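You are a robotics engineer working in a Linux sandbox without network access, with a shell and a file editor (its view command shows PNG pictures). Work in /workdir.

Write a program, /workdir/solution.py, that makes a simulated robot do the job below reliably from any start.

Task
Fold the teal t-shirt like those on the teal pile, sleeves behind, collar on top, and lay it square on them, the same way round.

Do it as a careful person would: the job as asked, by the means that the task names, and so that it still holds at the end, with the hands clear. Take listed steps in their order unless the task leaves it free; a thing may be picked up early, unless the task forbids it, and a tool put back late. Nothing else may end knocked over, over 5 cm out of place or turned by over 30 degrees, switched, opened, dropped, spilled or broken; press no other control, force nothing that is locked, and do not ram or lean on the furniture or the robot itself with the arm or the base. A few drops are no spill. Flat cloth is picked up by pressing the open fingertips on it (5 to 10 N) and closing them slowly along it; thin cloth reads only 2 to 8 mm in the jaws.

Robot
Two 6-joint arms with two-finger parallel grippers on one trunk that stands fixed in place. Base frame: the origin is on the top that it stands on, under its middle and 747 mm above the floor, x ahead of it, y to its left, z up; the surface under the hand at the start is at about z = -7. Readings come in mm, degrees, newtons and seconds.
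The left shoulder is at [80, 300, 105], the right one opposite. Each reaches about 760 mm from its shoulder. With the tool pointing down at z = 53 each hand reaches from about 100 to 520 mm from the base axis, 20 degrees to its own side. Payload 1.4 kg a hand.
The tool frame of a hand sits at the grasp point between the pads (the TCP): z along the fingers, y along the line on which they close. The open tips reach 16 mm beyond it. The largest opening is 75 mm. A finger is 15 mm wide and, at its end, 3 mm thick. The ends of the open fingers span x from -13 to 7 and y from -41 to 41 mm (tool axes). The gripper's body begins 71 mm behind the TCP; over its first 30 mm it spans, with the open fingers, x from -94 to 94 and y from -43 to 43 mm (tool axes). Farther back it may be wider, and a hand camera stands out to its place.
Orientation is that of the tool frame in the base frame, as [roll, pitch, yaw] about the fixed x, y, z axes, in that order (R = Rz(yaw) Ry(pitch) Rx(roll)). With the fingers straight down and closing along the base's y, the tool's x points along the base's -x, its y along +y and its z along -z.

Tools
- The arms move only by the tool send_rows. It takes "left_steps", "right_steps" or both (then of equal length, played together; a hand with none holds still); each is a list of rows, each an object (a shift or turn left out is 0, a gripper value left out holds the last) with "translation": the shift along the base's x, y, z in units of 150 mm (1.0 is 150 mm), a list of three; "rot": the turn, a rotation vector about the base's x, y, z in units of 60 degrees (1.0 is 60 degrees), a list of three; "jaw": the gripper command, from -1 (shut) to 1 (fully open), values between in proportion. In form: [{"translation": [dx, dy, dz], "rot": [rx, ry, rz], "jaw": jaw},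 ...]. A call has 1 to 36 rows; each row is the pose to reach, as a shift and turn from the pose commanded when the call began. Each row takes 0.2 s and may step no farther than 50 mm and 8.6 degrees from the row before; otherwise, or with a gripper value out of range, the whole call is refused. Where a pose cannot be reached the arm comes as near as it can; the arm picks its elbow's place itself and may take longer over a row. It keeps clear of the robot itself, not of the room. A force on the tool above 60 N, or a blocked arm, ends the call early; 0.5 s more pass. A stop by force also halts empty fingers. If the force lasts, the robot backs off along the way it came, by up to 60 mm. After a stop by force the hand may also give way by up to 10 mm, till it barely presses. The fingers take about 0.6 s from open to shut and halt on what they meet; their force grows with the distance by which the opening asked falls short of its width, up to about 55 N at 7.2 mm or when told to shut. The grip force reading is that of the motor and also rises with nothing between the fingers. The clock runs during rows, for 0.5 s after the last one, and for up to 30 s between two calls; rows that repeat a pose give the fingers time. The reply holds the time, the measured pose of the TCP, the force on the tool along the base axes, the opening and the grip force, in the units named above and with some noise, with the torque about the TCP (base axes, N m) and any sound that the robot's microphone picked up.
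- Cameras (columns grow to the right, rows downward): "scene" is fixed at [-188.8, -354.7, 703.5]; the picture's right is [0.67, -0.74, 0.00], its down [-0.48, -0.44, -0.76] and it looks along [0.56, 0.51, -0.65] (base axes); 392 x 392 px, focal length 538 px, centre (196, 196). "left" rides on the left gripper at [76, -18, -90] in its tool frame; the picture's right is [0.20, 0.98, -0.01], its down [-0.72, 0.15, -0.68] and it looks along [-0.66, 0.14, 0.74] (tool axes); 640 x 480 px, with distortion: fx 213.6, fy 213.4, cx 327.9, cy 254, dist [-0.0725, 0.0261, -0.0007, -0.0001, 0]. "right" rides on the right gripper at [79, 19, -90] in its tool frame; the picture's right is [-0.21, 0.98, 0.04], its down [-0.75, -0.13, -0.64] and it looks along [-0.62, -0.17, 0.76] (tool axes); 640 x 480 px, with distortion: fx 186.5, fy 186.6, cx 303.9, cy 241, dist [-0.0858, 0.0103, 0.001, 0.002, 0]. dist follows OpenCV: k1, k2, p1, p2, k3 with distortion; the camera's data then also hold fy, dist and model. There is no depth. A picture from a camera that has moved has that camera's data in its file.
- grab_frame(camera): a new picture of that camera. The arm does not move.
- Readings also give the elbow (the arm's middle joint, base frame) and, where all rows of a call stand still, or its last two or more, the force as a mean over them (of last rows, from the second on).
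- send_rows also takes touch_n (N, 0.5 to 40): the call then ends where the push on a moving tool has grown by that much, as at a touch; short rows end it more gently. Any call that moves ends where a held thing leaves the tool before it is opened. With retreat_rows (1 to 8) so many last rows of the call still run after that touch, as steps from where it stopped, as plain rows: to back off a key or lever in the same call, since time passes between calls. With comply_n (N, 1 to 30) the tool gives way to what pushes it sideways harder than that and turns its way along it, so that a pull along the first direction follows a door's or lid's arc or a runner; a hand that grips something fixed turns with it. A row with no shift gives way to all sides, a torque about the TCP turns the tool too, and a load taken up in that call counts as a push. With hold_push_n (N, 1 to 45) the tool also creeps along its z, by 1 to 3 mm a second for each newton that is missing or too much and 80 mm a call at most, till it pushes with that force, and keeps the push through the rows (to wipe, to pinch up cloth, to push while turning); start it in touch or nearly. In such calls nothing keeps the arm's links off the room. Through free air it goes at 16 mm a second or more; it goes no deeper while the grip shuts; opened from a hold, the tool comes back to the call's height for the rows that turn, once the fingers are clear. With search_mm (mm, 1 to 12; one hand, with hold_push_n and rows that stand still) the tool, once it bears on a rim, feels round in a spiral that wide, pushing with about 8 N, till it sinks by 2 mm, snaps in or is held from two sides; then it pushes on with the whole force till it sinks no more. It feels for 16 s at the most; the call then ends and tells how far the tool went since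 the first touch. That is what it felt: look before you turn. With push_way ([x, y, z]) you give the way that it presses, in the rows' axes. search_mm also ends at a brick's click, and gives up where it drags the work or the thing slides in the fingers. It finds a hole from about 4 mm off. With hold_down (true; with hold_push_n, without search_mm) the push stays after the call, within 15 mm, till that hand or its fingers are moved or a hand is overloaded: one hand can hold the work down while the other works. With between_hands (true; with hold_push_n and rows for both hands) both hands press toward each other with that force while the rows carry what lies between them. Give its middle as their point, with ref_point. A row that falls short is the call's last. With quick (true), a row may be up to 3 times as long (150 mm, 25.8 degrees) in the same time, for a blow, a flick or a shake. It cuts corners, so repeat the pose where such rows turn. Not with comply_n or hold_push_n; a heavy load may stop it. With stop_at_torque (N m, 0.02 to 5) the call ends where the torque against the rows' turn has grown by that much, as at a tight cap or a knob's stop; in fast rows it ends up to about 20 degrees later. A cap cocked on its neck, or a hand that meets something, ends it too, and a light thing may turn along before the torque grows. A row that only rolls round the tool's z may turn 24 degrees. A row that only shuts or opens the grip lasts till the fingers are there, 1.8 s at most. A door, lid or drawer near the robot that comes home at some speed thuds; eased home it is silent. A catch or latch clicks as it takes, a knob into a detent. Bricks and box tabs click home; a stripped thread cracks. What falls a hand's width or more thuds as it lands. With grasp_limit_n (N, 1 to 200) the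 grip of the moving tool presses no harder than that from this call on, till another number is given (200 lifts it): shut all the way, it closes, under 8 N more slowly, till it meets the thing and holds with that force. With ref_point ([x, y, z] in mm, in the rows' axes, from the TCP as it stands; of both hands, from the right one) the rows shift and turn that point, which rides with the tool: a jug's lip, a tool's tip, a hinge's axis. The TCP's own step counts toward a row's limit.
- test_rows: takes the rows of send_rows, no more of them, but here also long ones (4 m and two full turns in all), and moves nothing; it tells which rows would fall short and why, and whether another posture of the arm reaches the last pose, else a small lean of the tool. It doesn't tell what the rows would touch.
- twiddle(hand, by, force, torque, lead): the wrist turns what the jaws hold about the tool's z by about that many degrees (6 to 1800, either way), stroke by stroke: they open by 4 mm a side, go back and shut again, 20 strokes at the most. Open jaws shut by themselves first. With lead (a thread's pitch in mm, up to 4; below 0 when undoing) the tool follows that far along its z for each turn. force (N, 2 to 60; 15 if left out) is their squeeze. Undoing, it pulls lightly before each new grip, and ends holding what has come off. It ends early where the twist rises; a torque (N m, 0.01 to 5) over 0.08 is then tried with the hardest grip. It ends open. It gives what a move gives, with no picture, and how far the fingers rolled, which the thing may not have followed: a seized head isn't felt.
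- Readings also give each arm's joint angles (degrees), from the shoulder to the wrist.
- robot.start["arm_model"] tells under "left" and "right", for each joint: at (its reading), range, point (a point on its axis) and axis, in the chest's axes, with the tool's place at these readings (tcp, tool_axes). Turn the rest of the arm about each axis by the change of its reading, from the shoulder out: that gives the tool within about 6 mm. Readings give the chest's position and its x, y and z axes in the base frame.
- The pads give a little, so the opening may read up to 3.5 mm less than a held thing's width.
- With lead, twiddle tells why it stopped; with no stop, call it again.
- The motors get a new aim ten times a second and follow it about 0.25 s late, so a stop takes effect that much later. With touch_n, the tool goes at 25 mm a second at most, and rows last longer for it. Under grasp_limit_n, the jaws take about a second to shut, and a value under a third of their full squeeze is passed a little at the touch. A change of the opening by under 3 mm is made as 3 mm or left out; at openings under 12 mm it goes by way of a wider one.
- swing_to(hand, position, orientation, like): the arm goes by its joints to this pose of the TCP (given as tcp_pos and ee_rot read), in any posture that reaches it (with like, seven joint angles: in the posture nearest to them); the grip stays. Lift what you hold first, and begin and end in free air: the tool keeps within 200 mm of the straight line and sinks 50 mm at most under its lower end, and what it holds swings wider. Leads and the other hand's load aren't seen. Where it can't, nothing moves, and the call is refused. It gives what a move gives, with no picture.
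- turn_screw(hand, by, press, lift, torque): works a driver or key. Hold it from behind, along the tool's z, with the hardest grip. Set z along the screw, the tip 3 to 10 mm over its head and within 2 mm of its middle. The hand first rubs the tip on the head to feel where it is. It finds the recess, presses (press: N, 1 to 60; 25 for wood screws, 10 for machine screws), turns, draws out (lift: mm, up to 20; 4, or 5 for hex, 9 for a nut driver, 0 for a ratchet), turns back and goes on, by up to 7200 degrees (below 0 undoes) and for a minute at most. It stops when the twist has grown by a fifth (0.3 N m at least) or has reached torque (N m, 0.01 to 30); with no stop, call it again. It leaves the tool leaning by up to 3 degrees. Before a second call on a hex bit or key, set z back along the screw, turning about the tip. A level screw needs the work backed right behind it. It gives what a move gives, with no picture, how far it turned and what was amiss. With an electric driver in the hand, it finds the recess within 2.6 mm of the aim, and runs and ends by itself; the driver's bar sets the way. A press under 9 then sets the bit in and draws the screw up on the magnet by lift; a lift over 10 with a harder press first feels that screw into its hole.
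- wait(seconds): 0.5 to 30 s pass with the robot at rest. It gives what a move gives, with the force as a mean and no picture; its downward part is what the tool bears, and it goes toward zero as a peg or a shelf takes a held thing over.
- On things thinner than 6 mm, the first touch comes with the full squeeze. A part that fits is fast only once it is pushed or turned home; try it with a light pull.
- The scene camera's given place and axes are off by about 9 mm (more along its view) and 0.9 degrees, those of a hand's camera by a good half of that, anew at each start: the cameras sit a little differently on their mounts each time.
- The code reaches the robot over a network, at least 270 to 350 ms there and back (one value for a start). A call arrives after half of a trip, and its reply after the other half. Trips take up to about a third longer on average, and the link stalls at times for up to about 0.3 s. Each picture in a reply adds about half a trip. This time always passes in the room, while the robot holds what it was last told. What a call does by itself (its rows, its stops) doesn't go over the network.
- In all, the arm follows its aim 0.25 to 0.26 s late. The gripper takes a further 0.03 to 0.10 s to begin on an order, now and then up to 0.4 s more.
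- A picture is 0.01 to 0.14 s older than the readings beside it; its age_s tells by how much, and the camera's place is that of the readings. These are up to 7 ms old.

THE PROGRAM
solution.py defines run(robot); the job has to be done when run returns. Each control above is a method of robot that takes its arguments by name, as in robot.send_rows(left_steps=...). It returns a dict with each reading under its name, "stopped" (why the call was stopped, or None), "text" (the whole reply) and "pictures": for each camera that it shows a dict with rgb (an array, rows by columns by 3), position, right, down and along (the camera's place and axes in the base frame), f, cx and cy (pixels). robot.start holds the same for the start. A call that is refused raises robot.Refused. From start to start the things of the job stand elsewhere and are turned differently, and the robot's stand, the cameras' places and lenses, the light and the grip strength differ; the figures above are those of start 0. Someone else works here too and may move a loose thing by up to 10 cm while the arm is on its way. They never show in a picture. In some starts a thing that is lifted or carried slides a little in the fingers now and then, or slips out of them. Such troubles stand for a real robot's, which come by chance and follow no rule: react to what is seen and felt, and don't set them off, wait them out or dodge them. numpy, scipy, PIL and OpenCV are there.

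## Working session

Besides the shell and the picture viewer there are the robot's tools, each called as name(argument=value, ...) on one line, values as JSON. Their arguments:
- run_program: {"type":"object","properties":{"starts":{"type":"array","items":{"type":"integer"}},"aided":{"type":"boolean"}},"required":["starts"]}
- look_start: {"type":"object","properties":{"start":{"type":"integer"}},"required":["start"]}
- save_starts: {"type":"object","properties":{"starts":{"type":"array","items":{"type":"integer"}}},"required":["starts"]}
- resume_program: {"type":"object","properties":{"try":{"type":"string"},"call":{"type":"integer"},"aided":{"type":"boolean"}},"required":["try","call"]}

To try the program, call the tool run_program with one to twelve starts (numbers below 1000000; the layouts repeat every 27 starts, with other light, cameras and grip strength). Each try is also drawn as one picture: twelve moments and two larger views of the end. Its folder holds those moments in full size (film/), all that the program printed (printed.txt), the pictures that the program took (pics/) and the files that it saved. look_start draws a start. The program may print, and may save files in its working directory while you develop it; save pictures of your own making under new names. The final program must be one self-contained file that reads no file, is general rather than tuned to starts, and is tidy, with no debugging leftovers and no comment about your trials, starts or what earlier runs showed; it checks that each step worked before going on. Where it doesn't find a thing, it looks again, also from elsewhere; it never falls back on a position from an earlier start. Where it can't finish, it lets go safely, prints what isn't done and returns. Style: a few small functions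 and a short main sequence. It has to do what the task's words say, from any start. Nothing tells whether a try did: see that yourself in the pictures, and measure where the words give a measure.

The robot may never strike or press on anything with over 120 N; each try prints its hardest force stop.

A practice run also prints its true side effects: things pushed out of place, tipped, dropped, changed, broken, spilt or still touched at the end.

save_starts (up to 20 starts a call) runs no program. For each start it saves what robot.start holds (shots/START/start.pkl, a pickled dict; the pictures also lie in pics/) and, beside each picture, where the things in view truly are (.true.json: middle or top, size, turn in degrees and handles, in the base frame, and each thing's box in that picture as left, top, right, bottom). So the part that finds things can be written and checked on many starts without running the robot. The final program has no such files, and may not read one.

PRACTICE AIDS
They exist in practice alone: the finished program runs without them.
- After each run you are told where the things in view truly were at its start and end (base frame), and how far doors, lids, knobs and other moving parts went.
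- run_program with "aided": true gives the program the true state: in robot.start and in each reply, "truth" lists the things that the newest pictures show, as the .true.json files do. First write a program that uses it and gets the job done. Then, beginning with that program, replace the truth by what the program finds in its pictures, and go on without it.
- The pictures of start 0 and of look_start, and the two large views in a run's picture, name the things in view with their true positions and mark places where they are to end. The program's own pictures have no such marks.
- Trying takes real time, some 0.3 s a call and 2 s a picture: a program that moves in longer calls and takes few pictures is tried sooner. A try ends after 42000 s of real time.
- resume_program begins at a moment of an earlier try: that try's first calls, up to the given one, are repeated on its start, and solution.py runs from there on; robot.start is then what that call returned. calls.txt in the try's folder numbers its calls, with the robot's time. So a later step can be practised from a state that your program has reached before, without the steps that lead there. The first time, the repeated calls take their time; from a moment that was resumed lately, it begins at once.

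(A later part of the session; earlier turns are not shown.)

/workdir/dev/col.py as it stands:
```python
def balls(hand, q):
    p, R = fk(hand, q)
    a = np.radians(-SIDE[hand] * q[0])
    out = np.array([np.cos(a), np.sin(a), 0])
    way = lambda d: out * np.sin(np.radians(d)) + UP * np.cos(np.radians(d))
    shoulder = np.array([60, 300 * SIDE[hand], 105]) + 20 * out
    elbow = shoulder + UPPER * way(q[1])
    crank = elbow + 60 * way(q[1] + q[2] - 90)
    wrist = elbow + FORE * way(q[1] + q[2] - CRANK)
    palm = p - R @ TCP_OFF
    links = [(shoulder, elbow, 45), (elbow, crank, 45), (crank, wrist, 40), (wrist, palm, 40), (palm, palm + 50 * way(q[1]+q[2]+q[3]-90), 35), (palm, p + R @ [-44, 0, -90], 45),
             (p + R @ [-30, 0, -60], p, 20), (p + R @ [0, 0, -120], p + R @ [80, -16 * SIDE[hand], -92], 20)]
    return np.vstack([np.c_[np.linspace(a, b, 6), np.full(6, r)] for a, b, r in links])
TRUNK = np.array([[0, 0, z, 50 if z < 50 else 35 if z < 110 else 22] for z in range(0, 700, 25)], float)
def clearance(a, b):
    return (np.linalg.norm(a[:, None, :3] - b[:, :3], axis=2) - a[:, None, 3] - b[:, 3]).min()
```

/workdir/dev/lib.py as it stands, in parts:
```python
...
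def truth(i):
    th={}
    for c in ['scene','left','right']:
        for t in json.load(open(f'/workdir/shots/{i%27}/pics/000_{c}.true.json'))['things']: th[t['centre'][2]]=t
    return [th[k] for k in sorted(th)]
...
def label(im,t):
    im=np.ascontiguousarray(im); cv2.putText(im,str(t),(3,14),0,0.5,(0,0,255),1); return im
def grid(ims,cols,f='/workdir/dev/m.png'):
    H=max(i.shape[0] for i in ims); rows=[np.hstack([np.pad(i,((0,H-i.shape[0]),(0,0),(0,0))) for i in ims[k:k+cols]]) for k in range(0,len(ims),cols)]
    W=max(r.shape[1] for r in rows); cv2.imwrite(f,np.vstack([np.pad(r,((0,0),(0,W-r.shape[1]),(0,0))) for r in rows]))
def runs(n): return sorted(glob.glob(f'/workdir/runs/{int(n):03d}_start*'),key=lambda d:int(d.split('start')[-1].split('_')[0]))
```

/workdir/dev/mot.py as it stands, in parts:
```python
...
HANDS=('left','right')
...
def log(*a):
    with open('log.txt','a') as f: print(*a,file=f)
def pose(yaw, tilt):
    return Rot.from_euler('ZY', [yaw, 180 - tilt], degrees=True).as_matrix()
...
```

View /workdir/dev/m.png

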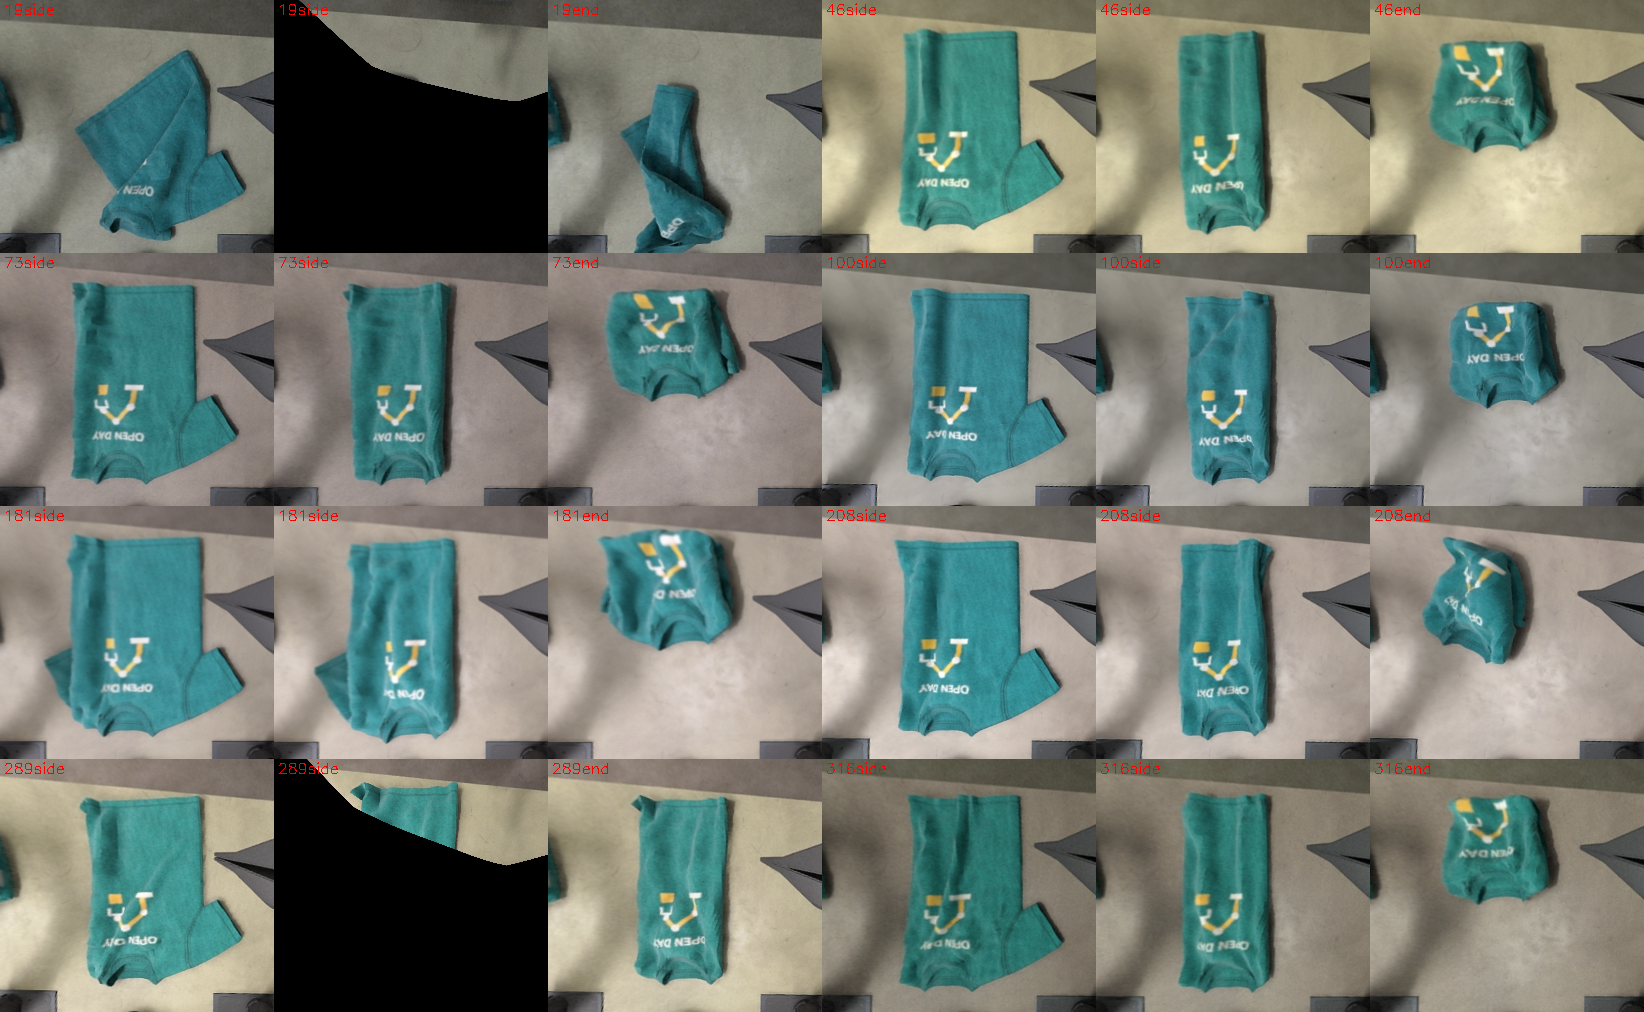

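```bash
cd /workdir; for s in 73 100 181 208 289 316; do echo $s; grep -E "truth (up|side|end)" runs/009_start$s/log.txt | sed 's/\.0\b//g; s/  */ /g; s/truth//; s/c \[[^]]*\]//; s/, /,/g'; done; grep -h STOP runs/009_start{19,289}/log.txt | cut -c1-200 | sed -n '1p;3p'; grep -h "^shut" runs/009_start19/log.txt | cut -c1-200
cat > dev/v2.py <<'E'
exec(open('/workdir/dev/lib.py').read())
# run cols H starts tags cams
ims=[]; H=int(sys.argv[3])
for d in runs(sys.argv[1]):
    if sys.argv[4]!='all' and d.split('start')[-1] not in sys.argv[4].split(','): continue
    for e in pickle.load(open(d+'/log.pkl','rb')):
        if e['tag'] in sys.argv[5].split(','):
            for c in sys.argv[6].split(','):
                if c in e['pics']:
                    im=e['pics'][c]['rgb'][:,:,::-1]; ims.append(label(cv2.resize(im,(im.shape[1]*H//im.shape[0],H),interpolation=cv2.INTER_AREA),d.split('start')[-1]+e['tag']+c[0]))
grid(ims,int(sys.argv[2]))
E
python3 dev/v2.py 9 6 290 46,73,100,181,208,316 up scene
```

```text
73
  up  top 217 own [[553,-145,0],[562,-83,164],[215,-79,61],[211,-244,1]] neck [132,-83,131]
  side  top 24 own [[559,-152,0],[546,94,0],[222,-45,-1],[212,-242,2]] neck [126,11,0]
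  up  top 203 own [[562,58,153],[536,96,-1],[224,-56,1],[216,52,47]] neck [124,89,121]
  side  top 25 own [[557,-80,1],[543,102,0],[225,-56,-1],[224,43,4]] neck [127,-12,0]
  up  top 279 own [[317,-103,62],[340,105,69],[295,-17,124],[280,5,118]] neck [266,3,62]
  end  top 41 own [[363,-147,15],[367,123,8],[395,-2,3],[376,4,5]] neck [316,-5,0]
100
  up  top 209 own [[550,-161,0],[561,-102,136],[220,-77,53],[211,-256,1]] neck [124,-104,123]
  side  top 22 own [[557,-169,0],[559,59,0],[227,-54,-1],[209,-251,2]] neck [127,3,0]
  up  top 195 own [[564,65,129],[552,48,0],[225,-62,1],[222,26,45]] neck [125,72,112]
  side  top 28 own [[557,-42,0],[550,48,0],[226,-75,-1],[224,23,2]] neck [123,-17,0]
  up  top 278 own [[299,-88,57],[302,48,55],[299,-36,115],[282,7,115]] neck [256,-15,59]
  end  top 38 own [[331,-103,10],[323,56,3],[378,-25,3],[356,-1,10]] neck [306,-15,0]
181
  up  top 204 own [[559,-167,1],[565,-97,152],[226,-54,60],[217,-252,1]] neck [133,-87,110]
  side  top 24 own [[561,-163,7],[552,77,0],[274,180,1],[215,-253,1]] neck [129,-1,0]
  up  top 193 own [[558,68,140],[539,70,0],[274,185,1],[215,43,36]] neck [119,76,108]
  side  top 26 own [[553,-83,0],[539,70,0],[258,184,1],[227,15,-1]] neck [122,-25,0]
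  up  top 294 own [[326,-98,72],[322,100,85],[301,45,121],[293,-17,150]] neck [251,-16,75]
  end  top 55 own [[379,-109,0],[399,153,11],[411,53,7],[442,-27,4]] neck [329,-21,0]
208
  up  top 211 own [[554,-144,0],[559,-96,135],[208,-72,60],[222,-253,0]] neck [123,-102,125]
  side  top 22 own [[562,-152,0],[553,59,0],[219,-46,-1],[216,-247,2]] neck [126,5,0]
  up  top 197 own [[561,64,150],[544,33,0],[218,-56,0],[219,42,45]] neck [121,75,115]
  side  top 26 own [[552,-86,0],[545,29,0],[222,-58,-1],[227,34,3]] neck [126,-20,0]
  up  top 283 own [[380,-14,28],[288,56,76],[269,-8,112],[276,47,152]] neck [229,44,65]
  end  top 55 own [[410,1,-1],[382,80,1],[366,-1,9],[396,64,18]] neck [314,72,0]
289
  up  top 209 own [[566,-144,11],[562,-82,142],[217,-51,65],[226,-251,1]] neck [133,-100,109]
  side  top 25 own [[568,-153,8],[549,104,0],[228,-25,-1],[226,-250,0]] neck [138,1,0]
  up  top 201 own [[567,56,162],[550,95,0],[227,-35,-1],[238,32,54]] neck [133,78,117]
  side  top 25 own [[567,-67,0],[551,97,0],[228,-40,-1],[235,30,3]] neck [139,-16,0]
  up  top 25 own [[567,-67,0],[551,97,0],[228,-40,-1],[235,30,3]] neck [139,-16,0]
  end  top 25 own [[567,-67,0],[552,97,0],[228,-40,-1],[235,30,3]] neck [139,-16,0]
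316
  up  top 216 own [[550,-149,0],[563,-102,151],[214,-82,61],[209,-243,-1]] neck [130,-86,131]
  side  top 21 own [[556,-151,0],[547,59,0],[221,-41,-1],[213,-241,-1]] neck [126,12,0]
  up  top 214 own [[563,83,162],[544,55,0],[221,-49,-1],[218,60,50]] neck [124,84,118]
  side  top 21 own [[555,-37,0],[543,50,0],[223,-53,-1],[221,42,3]] neck [126,-8,0]
  up  top 294 own [[308,-64,71],[298,59,77],[315,-15,134],[289,8,134]] neck [278,-1,74]
  end  top 35 own [[350,-76,5],[351,65,3],[396,-13,3],[384,-2,8]] neck [328,-3,0]
!!STOP real 693 sim 98.8  left hand out of reach, approached as far as the arm can: row 3 (row 3: the arm would meet the other arm; short by 4.0 mm and 2.0 degrees) | l [380. 273. 221.] err [-197.8 -3
!!STOP real 709 sim 99.4  left hand out of reach, approached as far as the arm can: row 4 (row 4: the arm would meet the other arm; short by 9.0 mm and 4.0 degrees) | l [380. 273. 221.] err [-166.9 -3
shut real 139 sim 42.0  | l [537.  75.  16.] err [-2.8  2.4  2.9] Fz 2.4 gap 0.0/9.2 | r [159.  77.  16.] err [1.3 1.9 3.8] Fz 7.4 gap 1.6/36.1
shut real 439 sim 83.7  | r [519. -63.  16.] err [-2.4  1.7  0.2] Fz 2.2 gap 0.0/42.3 | l [142. -90.  16.] err [ 2.  -3.2  4.8] Fz 10.4 gap 3.1/41.4
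shut real 723 sim 112.5  | l [277. 115.  20.] err [-0.9  6.5 -4.7] Fz 5.7 gap 0.0/45.5 | r [319. -40.  20.] err [-1.5 -5.9 -4.4] Fz 6.8 gap 0.0/42.3
```

View /workdir/dev/m.png

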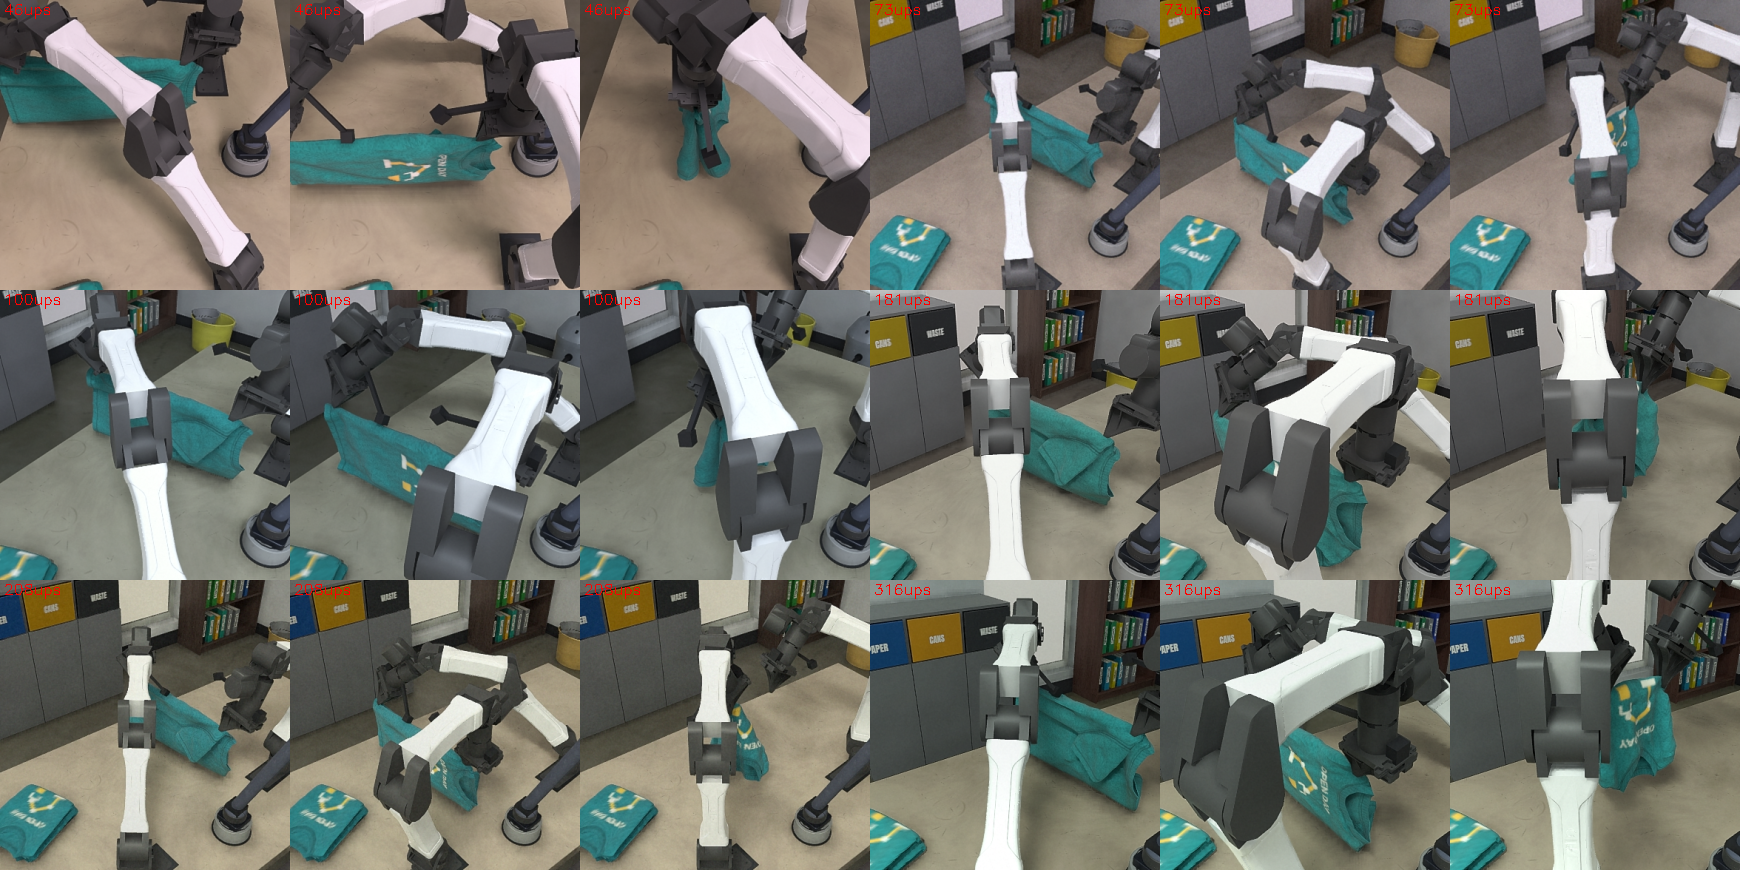

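```bash
cd /workdir
cat > dev/t10.py <<'E'
exec(open('dev/lib.py').read()); exec(open('dev/mot.py').read()); exec(open('dev/col.py').read())
import re,collections
C=collections.defaultdict(list); free=[]
for d in runs(9):
    for P,r in pickle.load(open(d+'/col.pkl','rb')):
        if isinstance(r,str): C[r[:50]].append(0); continue
        m=sorted((int(a),b) for a,b in re.findall(r'\(row (\d+): ([^;]*);',r['text']))
        def cl(k):
            B={h:balls(h,P[h][k]) for h in HANDS}
            a,b=B['left'],B['right']; D=np.linalg.norm(a[:, None, :3] - b[:, :3], axis=2) - a[:, None, 3] - b[:, 3]; i,j=np.unravel_index(D.argmin(),D.shape)
            return D.min(),min(clearance(TRUNK,B[h]) for h in HANDS),min(i,j)//6,max(i,j)//6
        n=m[0][0]-1 if m else 36
        if m: C[m[0][1]].append(cl(n))
        if n: free.append(np.min([cl(k) for k in range(max(0,n-6),n)],0))
for k,v in C.items():
    v=np.array(v); print(k,len(v))
    if v.ndim>1:
        print(np.percentile(v[:,:2],[0,10,50,90,97,100],axis=0).T)
        if 'other' in k: print(v[np.argsort(-v[:,0])[:12]].T)
print(np.percentile(np.array(free)[:,:2],[0,10,50],axis=0).T)
for i in range(27):
    t=truth(i); c=np.array(t[-1]['corners'])[:,:2]; d=np.linalg.norm(c-np.roll(c,-1,0),axis=1); k=np.argmin(abs(d-186)); a,b=c[k],c[(k+1)%4]; eu=np.array(t[-1]['centre'][:2])-(a+b)/2
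    print(i,a.astype(int),b.astype(int),round(np.degrees(np.arctan2(eu[1],eu[0]))),round(np.linalg.norm(b-[60,-300])),round(np.linalg.norm(a-[60,300])),end=' | ')
E
python3 dev/t10.py
```

```text
the arm would meet the other arm 177
[[-52.6 -30.0   3.4  25.2  44.4  54.4]
 [ 31.4 109.1 179.4 211.0 214.5 215.3]]
[[  54.4   54.1   49.6   49.3   48.2   44.7   43.7   40.2   36.5   35.5   35.5   34.9]
 [ 120.8  187.2   86.8  112.1   31.4  136.2  115.3  189.4  115.5  109.7   57.5  104.2]
 [   0.0    4.0    0.0    2.0    1.0    2.0    0.0    2.0    2.0    2.0    2.0    2.0]
 [   2.0    7.0    5.0    4.0    4.0    4.0    4.0    7.0    4.0    4.0    4.0    4.0]]
joint 4 at its end (1 is at the shoulder) 45
[[-65.0 -31.5  74.3 154.4 194.8 218.9]
 [ 67.6 149.5 202.2 214.5 215.7 216.6]]
joint 6 at its end (1 is at the shoulder) 115
[[-67.1 -26.6  47.0 156.3 211.3 272.2]
 [ 51.5  85.8 157.5 208.8 215.3 218.2]]
joint 3, 6 at its end (1 is at the shoulder) 3
[[ -0.5  19.4  99.1 130.2 135.6 138.0]
 [129.2 134.1 153.9 170.6 173.6 174.8]]
the arm can't take that pose from this posture 20
[[-63.3 -33.5  46.2 173.4 194.2 221.3]
 [ -3.3 101.1 176.9 216.0 216.6 217.2]]
the arm would meet the robot's body 11
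[[ 40.8  65.9 160.8 339.7 365.8 377.0]
 [-19.7 -13.4 129.0 202.5 203.8 204.3]]
the arm is stretched 5
[[-51.0 -36.2  55.8  83.3  88.4  90.6]
 [115.3 134.9 185.5 193.9 194.5 194.8]]
joint 3 at its end (1 is at the shoulder) 2
[[  23.2   37.3   93.9  150.5  160.4  164.7]
 [ 129.2  131.7  141.9  152.0  153.7  154.5]]
[[-86.5 -40.4  22.2]
 [-14.6  83.5 170.4]]
0 [ 298  432] [ 283  247] -5 591 272 | 1 [ 322  519] [ 286  336] -12 675 341 | 2 [ 344  439] [ 324  252] -6 612 316 | 3 [ 299  535] [ 379  367] 25 739 335 | 4 [ 238  524] [ 223  338] -5 658 286 | 5 [ 609  342] [ 464  223] -51 661 551 | 6 [ 270  557] [ 287  372] 5 709 332 | 7 [ 290  432] [ 334  252] 14 616 265 | 8 [ 336  494] [ 345  308] 3 671 337 | 9 [ 229  428] [ 368  304] 48 678 212 | 10 [ 331  552] [ 285  372] -15 709 370 | 11 [ 317  323] [ 344  139] 8 523 258 | 12 [ 290  406] [ 331  225] 12 591 253 | 13 [ 310  444] [ 303  258] -3 609 289 | 14 [ 268  514] [ 341  342] 23 701 298 | 15 [ 281  459] [ 333  280] 16 641 272 | 16 [ 125   19] [279 -86] 55 306 288 | 17 [ 378  371] [ 369  183] -3 573 326 | 18 [ 372  449] [ 380  261] 2 646 346 | 19 [ 434  535] [ 258  472] -71 797 442 | 20 [ 242  522] [ 257  336] 4 666 287 | 21 [ 263  459] [ 327  284] 20 642 258 | 22 [ 242  529] [ 232  343] -3 666 293 | 23 [ 386  510] [ 349  327] -12 690 388 | 24 [ 304  435] [ 333  251] 8 615 279 | 25 [ 256  442] [ 303  261] 14 611 242 | 26 [ 285  391] [ 453  311] 64 726 243 | 
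```

```bash
cd /workdir; ls; ls dev; cat dev/mk.sh
```

```text
dev
pics
runs
shots
solution.py
start0
col.py
e.py
fake.py
key.py
kin.py
lib.py
m.png
mk.sh
mont.py
mot.py
t1.py
t10.py
t2.py
t3.py
t4.py
t5.py
t6.py
t7.py
t8.py
t9.py
v1.py
v2.py
vis.py
#!/bin/bash
cd /workdir/dev; cat "$@" > ../solution.py
```

```bash
cd /workdir; cat dev/kin.py dev/mot.py dev/col.py dev/key.py dev/e.py
```

```text
import numpy as np
from scipy.spatial.transform import Rotation as Rot
SIDE = {'left': 1, 'right': -1}
UPPER, FORE, CRANK, PALM = 264.0, 252.2, 13.76, 73.9
TCP_OFF = np.array([44.0, 0.0, 166.3])
LIMITS = np.array([[-148, 173], [-88, 118], [2, 175], [-88, 88], [2, 178], [-118, 118]], float)

def fk(hand, q):
    s = -SIDE[hand]
    q1, q2, q4, q5, q6, q7 = q
    Rz = Rot.from_euler('z', s * q1, degrees=True).as_matrix()
    d = lambda a: np.array([np.sin(np.radians(a)), 0, np.cos(np.radians(a))])
    phi = q2 + q4 + q5
    p = np.array([20, 0, 105.]) + UPPER * d(q2) + FORE * d(q2 + q4 - CRANK) + PALM * d(phi)
    R = Rz @ Rot.from_euler('YXZ', [phi, s * (q6 - 90), s * q7], degrees=True).as_matrix()
    return np.array([60, 300 * SIDE[hand], 0]) + Rz @ p + R @ TCP_OFF, R

def ik(hand, p, R):
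    s = -SIDE[hand]
    w = np.asarray(p, float) - R @ TCP_OFF - [60, 300 * SIDE[hand], 105]
    th = np.arctan2(w[1], w[0])
    c, n = np.cos(th), np.sin(th)
    M = np.array([[c, n, 0], [-n, c, 0], [0, 0, 1]]) @ R
    phi = np.arctan2(M[0, 2], M[2, 2]) % (2 * np.pi)
    b = -np.arcsin(np.clip(M[1, 2], -1, 1))
    roll = np.arctan2(M[1, 0], M[1, 1])
    r = np.hypot(w[0], w[1]) - 20 - PALM * np.sin(phi)
    z = w[2] - PALM * np.cos(phi)
    k = (r * r + z * z - UPPER ** 2 - FORE ** 2) / (2 * UPPER * FORE)
    if abs(k) > 1:
        return None
    e = np.arccos(k)
    q2 = np.arctan2(r, z) - np.arctan2(FORE * np.sin(e), UPPER + FORE * np.cos(e))
    q = np.degrees([s * th, q2, e, phi - q2 - e, s * b, s * roll])
    return q + [0, 0, CRANK, -CRANK, 90, 0]
import time, pickle, cv2
np.set_printoptions(precision=1,suppress=True,linewidth=200)
HANDS=('left','right')
T0=time.time()
PLAY=np.array([0.3,0.85,1.0,1.0,1.05,1.15])
GAIN=np.array([80,80,80,10,10,10.])
LOOK=np.array([-25,10,97,80,33,58.])
UP=np.array([0,0,1.])
LOG=[]
def log(*a):
    with open('log.txt','a') as f: print(*a,file=f)
def pose(yaw, tilt):
    return Rot.from_euler('ZY', [yaw, 180 - tilt], degrees=True).as_matrix()
def turn(axis,deg): return Rot.from_rotvec(np.asarray(axis,float)/np.linalg.norm(axis)*deg,degrees=True).as_matrix()
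def azim(h,p):
    return np.degrees(np.arctan2(p[1]-300*SIDE[h],p[0]-60))
def valid(q): return q is not None and np.all(q>LIMITS[:,0]+4) and np.all(q<LIMITS[:,1]-4) and q[2]>30
def reach(h,p,R):
    a=np.radians(azim(h,p))
    for t in np.arange(0,110,1.):
        q=ik(h,p,turn([np.sin(a),-np.cos(a),0],t)@R)
        if valid(q): return q
    raise ValueError(f'unreachable {h} {p}')
def press(h,q,n):
    z=fk(h,q)[0][2]
    lever=np.array([fk(h,q+e)[0][2]-z for e in np.eye(6)*.1])/np.radians(.1)/1000
    return -np.degrees(n*lever/GAIN)
class Bot:
    def __init__(s, robot):
        s.robot=robot; s.r=robot.start
        s.aim={h:s.q(h) for h in HANDS}; s.sent={h:fk(h,s.aim[h]) for h in HANDS}
        s.slack={h:np.zeros(6) for h in HANDS}; s.trim={h:np.zeros(6) for h in HANDS}
        s.gap={h:s.r[h+'_finger_gap'] if s.r[h+'_finger_gap']>15 else 0 for h in HANDS}
        s.push={h:0 for h in HANDS}; s.R={h:s.sent[h][1] for h in HANDS}
    def pos(s,h): return np.array(s.r[h+'_tcp_pos'],float)
    def at(s,h): return fk(h,s.aim[h])[0]
    def q(s,h): return ik(h,s.pos(h),Rot.from_euler('xyz',s.r[h+'_ee_rot'],degrees=True).as_matrix())
    def show(s,tag,hands=HANDS):
        r=s.r
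        log(tag,'real',round(time.time()-T0),'sim',r['clock'],r['stopped'] or '', *[l for l in r['text'].split('\n') if 'reach' in l or 'sound' in l or 'short' in l],
            *[f"| {h[0]} {s.at(h).round()} err {s.pos(h)-s.at(h)} Fz {r[h+'_contact_force'][2]} gap {r[h+'_finger_gap']}/{r[h+'_grasp_force']}" for h in hands])
    def play(s,knots,step=35,hold=0):
        """knots: hand -> list of (q,gap,push)"""
        paths={h:[] for h in knots}
        for k in range(len(next(iter(knots.values())))):
            n=1
            for h in knots:
                P=[fk(h,q) for q in np.linspace(s.aim[h],knots[h][k][0],5)]
                n=max(n,*[4*max(np.linalg.norm(a[0]-b[0])/step,np.degrees(Rot.from_matrix(a[1]@b[1].T).magnitude())/7) for a,b in zip(P,P[1:])])
            n=int(np.ceil(n-.02))
            for h in knots:
                q1,g1,f1=knots[h][k]
                for x in np.linspace(np.r_[s.aim[h],s.gap[h],s.push[h]],np.r_[q1,s.gap[h] if g1 is None else g1,f1],n+1)[1:]:
                    s.slack[h]=np.clip(s.slack[h]+np.clip(2*(x[:6]-s.aim[h]),-1,1),-PLAY,PLAY)
                    s.aim[h],s.gap[h],s.push[h]=x[:6],x[6],x[7]
                    paths[h].append(np.r_[np.clip(x[:6]+s.slack[h]+s.trim[h]+(press(h,x[:6],x[7]) if x[7] else 0),LIMITS[:,0]+.5,LIMITS[:,1]-.5),x[6]])
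        rows={h:[] for h in knots}; last={h:np.r_[ik(h,*s.sent[h]),paths[h][0][6]] for h in knots}
        for k in range(len(next(iter(paths.values())))):
            n=1
            for h in knots:
                a,b=fk(h,last[h][:6]),fk(h,paths[h][k][:6]); n=max(n,np.linalg.norm(a[0]-b[0])/48,np.degrees(Rot.from_matrix(a[1]@b[1].T).magnitude())/8.3)
            for h in knots:
                rows[h]+=list(np.linspace(last[h],paths[h][k],int(np.ceil(n))+1)[1:]); last[h]=paths[h][k]
        for h in knots: rows[h]+=rows[h][-1:]*hold
        for a in range(0,len(next(iter(rows.values()))),36):
            args={}
            for h in knots:
                p0,R0=s.sent[h]; args[h+'_steps']=[]
                for x in rows[h][a:a+36]:
                    p,R=s.sent[h]=fk(h,x[:6])
                    args[h+'_steps'].append({'translation':((p-p0)/150).tolist(),'rot':(Rot.from_matrix(R@R0.T).as_rotvec(degrees=True)/60).tolist(),'jaw':float(np.clip(x[6]/37.5-1,-1,1))})
            s.r=s.robot.send_rows(**args)
            if s.r['stopped'] or 'out of reach' in s.r['text']:
                s.show('!!STOP')
                for h in knots: s.sent[h]=fk(h,s.q(h)+s.slack[h]); s.aim[h]=s.q(h)
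                return False
        return True
    def joints(s,goals,gap=None,hold=0):
        for h in goals: s.trim[h]=np.zeros(6)
        return s.play({h:[(np.array(q,float),gap,0)] for h,q in goals.items()},step=42,hold=hold)
    def line(s,ways,step=25,gap=None,push=0,hold=0):
        """ways: hand -> list of points or (point,R)"""
        knots={h:[] for h in ways}; cur={h:(s.at(h),s.R[h]) for h in ways}
        for k in range(len(next(iter(ways.values())))):
            nxt={h:ways[h][k] if isinstance(ways[h][k],tuple) else (ways[h][k],cur[h][1]) for h in ways}
            n=int(np.ceil(max(np.linalg.norm(nxt[h][0]-cur[h][0]) for h in ways)/step+1e-6))
            for h in ways:
                rv=Rot.from_matrix(nxt[h][1]@cur[h][1].T).as_rotvec()
                for t in np.arange(1,n+1)/n: knots[h].append((reach(h,cur[h][0]*(1-t)+nxt[h][0]*t,Rot.from_rotvec(rv*t).as_matrix()@cur[h][1]),gap,0))
                s.R[h]=nxt[h][1]
            cur=nxt
        if push:
            for h in ways: knots[h]+=[(knots[h][-1][0],gap,push*f) for f in (.5,1)]
        return s.play(knots,step=step*1.1,hold=hold)
    def fix(s,hands=HANDS):
        for h in hands: s.trim[h]=s.trim[h]+s.aim[h]-s.q(h)
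    def pics(s,tag,*cams):
        e={'tag':tag,'r':{k:v for k,v in s.r.items() if k!='pictures'},'pics':{}}; T=[]
        for c in cams or ('left','right','scene'):
            r=s.robot.grab_frame(camera=c); e['pics'][c]=r['pictures'][c]; T+=r.get('truth',[])
        e['truth']=T; LOG.append(e); pickle.dump(LOG,open('log.pkl','wb'))
        for t in T:
            if t['name']=='teal t-shirt':
                log('    truth',tag,'c',t['centre'],'top',t['top_z'],'own',t['own_corners'],'neck',t['neck']); return t
def pinch(b,pts,R,gap,force,rows=6,pic=True):
    b.joints({h:reach(h,pts[h]+UP*90,R[h]) for h in pts},gap=gap); b.R.update(R)
    b.line({h:[pts[h]+UP*45] for h in pts},step=20,hold=1); b.show('hover',pts); b.fix(pts)
    b.line({h:[pts[h]+UP*16] for h in pts},step=12,push=force); b.show('press',pts)
    b.play({h:[(b.aim[h],gap*(1-i/rows),force+.5*(i%2)) for i in range(1,rows+1)] for h in pts},hold=2); b.show('shut',pts)
    if pic: b.pics('shut',*pts)
def balls(hand, q):
    p, R = fk(hand, q)
    a = np.radians(-SIDE[hand] * q[0])
    out = np.array([np.cos(a), np.sin(a), 0])
    way = lambda d: out * np.sin(np.radians(d)) + UP * np.cos(np.radians(d))
    shoulder = np.array([60, 300 * SIDE[hand], 105]) + 20 * out
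    elbow = shoulder + UPPER * way(q[1])
    crank = elbow + 60 * way(q[1] + q[2] - 90)
    wrist = elbow + FORE * way(q[1] + q[2] - CRANK)
    palm = p - R @ TCP_OFF
    links = [(shoulder, elbow, 45), (elbow, crank, 45), (crank, wrist, 40), (wrist, palm, 40), (palm, palm + 50 * way(q[1]+q[2]+q[3]-90), 35), (palm, p + R @ [-44, 0, -90], 45),
             (p + R @ [-30, 0, -60], p, 20), (p + R @ [0, 0, -120], p + R @ [80, -16 * SIDE[hand], -92], 20)]
    return np.vstack([np.c_[np.linspace(a, b, 6), np.full(6, r)] for a, b, r in links])
TRUNK = np.array([[0, 0, z, 50 if z < 50 else 35 if z < 110 else 22] for z in range(0, 700, 25)], float)
def clearance(a, b):
    return (np.linalg.norm(a[:, None, :3] - b[:, :3], axis=2) - a[:, None, 3] - b[:, 3]).min()
def variant(robot): return {26.8: 0, 238.3: 1, -258.9: 2, -42.2: 3, -189.2: 4, 275.9: 5, -151.3: 6, -347.8: 7, -122.1: 8, -278.1: 9, -134.1: 10, -232.1: 11}.get(round(float(robot.start['pictures']['scene']['position'][0]),1),0)
def frame(t,use):
    M=np.array([(0,-166.5),(0,166.5),(-346,252),(-346,-252),(-434.5,0)])[use]
    P=np.array(t['own_corners']+[t['neck']])[use,:2]
    a,c=M-M.mean(0),P-P.mean(0); ang=np.arctan2((a[:,0]*c[:,1]-a[:,1]*c[:,0]).sum(),(a*c).sum())
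    eu=np.array([np.cos(ang),np.sin(ang),0]); ev=np.cross(UP,eu)
    return np.r_[P.mean(0),Z]-eu*M[:,0].mean()-ev*M[:,1].mean(),eu,ev,np.degrees(ang)
def away(b,tag):
    b.joints({h:LOOK for h in HANDS},gap=0,hold=1); b.show('away',()); return b.pics(tag)
def side(b,fr,sg,gap,force,H,lean):
    o,eu,ev,ang=fr; W=95
    hh,hs=('left','right') if sg>0 else ('right','left')
    pts={hh:o-22*eu+sg*W*ev,hs:o-400*eu+sg*W*ev}
    R={hh:pose(ang,25),hs:pose(ang+180,0)}
    pinch(b,pts,R,gap,force)
    pts={hh:pts[hh]+4*eu,hs:pts[hs]-4*eu}
    at=lambda h,s,z:pts[h]-sg*ev*s+UP*z
    b.line({h:[at(h,0,45),at(h,H-40,H)] for h in pts}); b.show('up'); b.pics('up')
    R2={h:turn(eu,-sg*lean*(h==hh))@R[h] for h in pts}
    b.line({h:[at(h,H-55,170),at(h,H-90,150),(at(h,45,65),R2[h]),at(h,20,45),at(h,0,24)] for h in pts},step=20); b.show('laid'); b.pics('laid','scene')
    b.play({h:[(b.aim[h],25,0)] for h in pts})
    b.line({h:[at(h,-25,35),at(h,-30,110)] for h in pts}); b.show('off')
    return away(b,'side')
def probe(b,k):
    rng=np.random.default_rng(k); out=[]
    while len(out)<60:
        try: Q={h:reach(h,rng.uniform([90,-250,20],[560,250,250]),pose(rng.uniform(-180,180),rng.uniform(-20,30))) for h in HANDS}
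        except ValueError: continue
        B={h:balls(h,Q[h]) for h in HANDS}
        if not -60<min(clearance(B['left'],B['right']),*[clearance(TRUNK,B[h]) for h in HANDS])<50: continue
        P={h:np.linspace(b.aim[h],Q[h],2)[0]+np.outer(np.linspace(0,1,37)[1:]**.5,Q[h]-b.aim[h]) for h in HANDS}
        args={h+'_steps':[{'translation':((fk(h,q)[0]-b.sent[h][0])/150).tolist(),'rot':(Rot.from_matrix(fk(h,q)[1]@b.sent[h][1].T).as_rotvec(degrees=True)/60).tolist()} for q in P[h]] for h in HANDS}
        try: out.append((P,b.robot.test_rows(**args)))
        except b.robot.Refused as e: out.append((P,str(e)))
    pickle.dump(out,open('col.pkl','wb'))
def run(robot):
    global Z
    k=variant(robot); b=Bot(robot)
    gap=[25,35,45][k%3]; force=4; lean=[0,25][k%2]; mode=k//6
    log('variant',k,gap,force,lean,mode)
    t=away(b,'start'); Z=t['centre'][2]; probe(b,k); b.show('probed',())
    t=side(b,frame(t,[0,1,2,3,4]),1,gap,force,215,lean)
    t=side(b,frame(t,[0,3,4]),-1,gap,force,205,lean)
    oc=np.array(t['own_corners']); n=np.array(t['neck']); d=(oc[0]+oc[1])/2-n; d[2]=0; eu=d/np.linalg.norm(d); ev=np.cross(UP,eu); n[2]=Z+4; o=n+434.5*eu; ang=np.degrees(np.arctan2(eu[1],eu[0]))
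    pts={h:o-220*eu+SIDE[h]*80*ev for h in HANDS}
    pinch(b,pts,{h:pose(ang-90*SIDE[h],25) for h in HANDS},[40,65][mode],6)
    at=lambda h,s,z:pts[h]+eu*s+UP*z+SIDE[h]*6*ev
    b.line({h:[at(h,0,45),at(h,-50,270)] for h in pts}); b.show('up'); b.pics('up')
    b.line({h:[at(h,-45,235),at(h,-10,205),at(h,170,30)] for h in pts},step=20); b.show('laid')
    b.play({h:[(b.aim[h],30,0)] for h in pts})
    b.line({h:[at(h,195,40),at(h,195,110)] for h in pts})
    away(b,'end')
```

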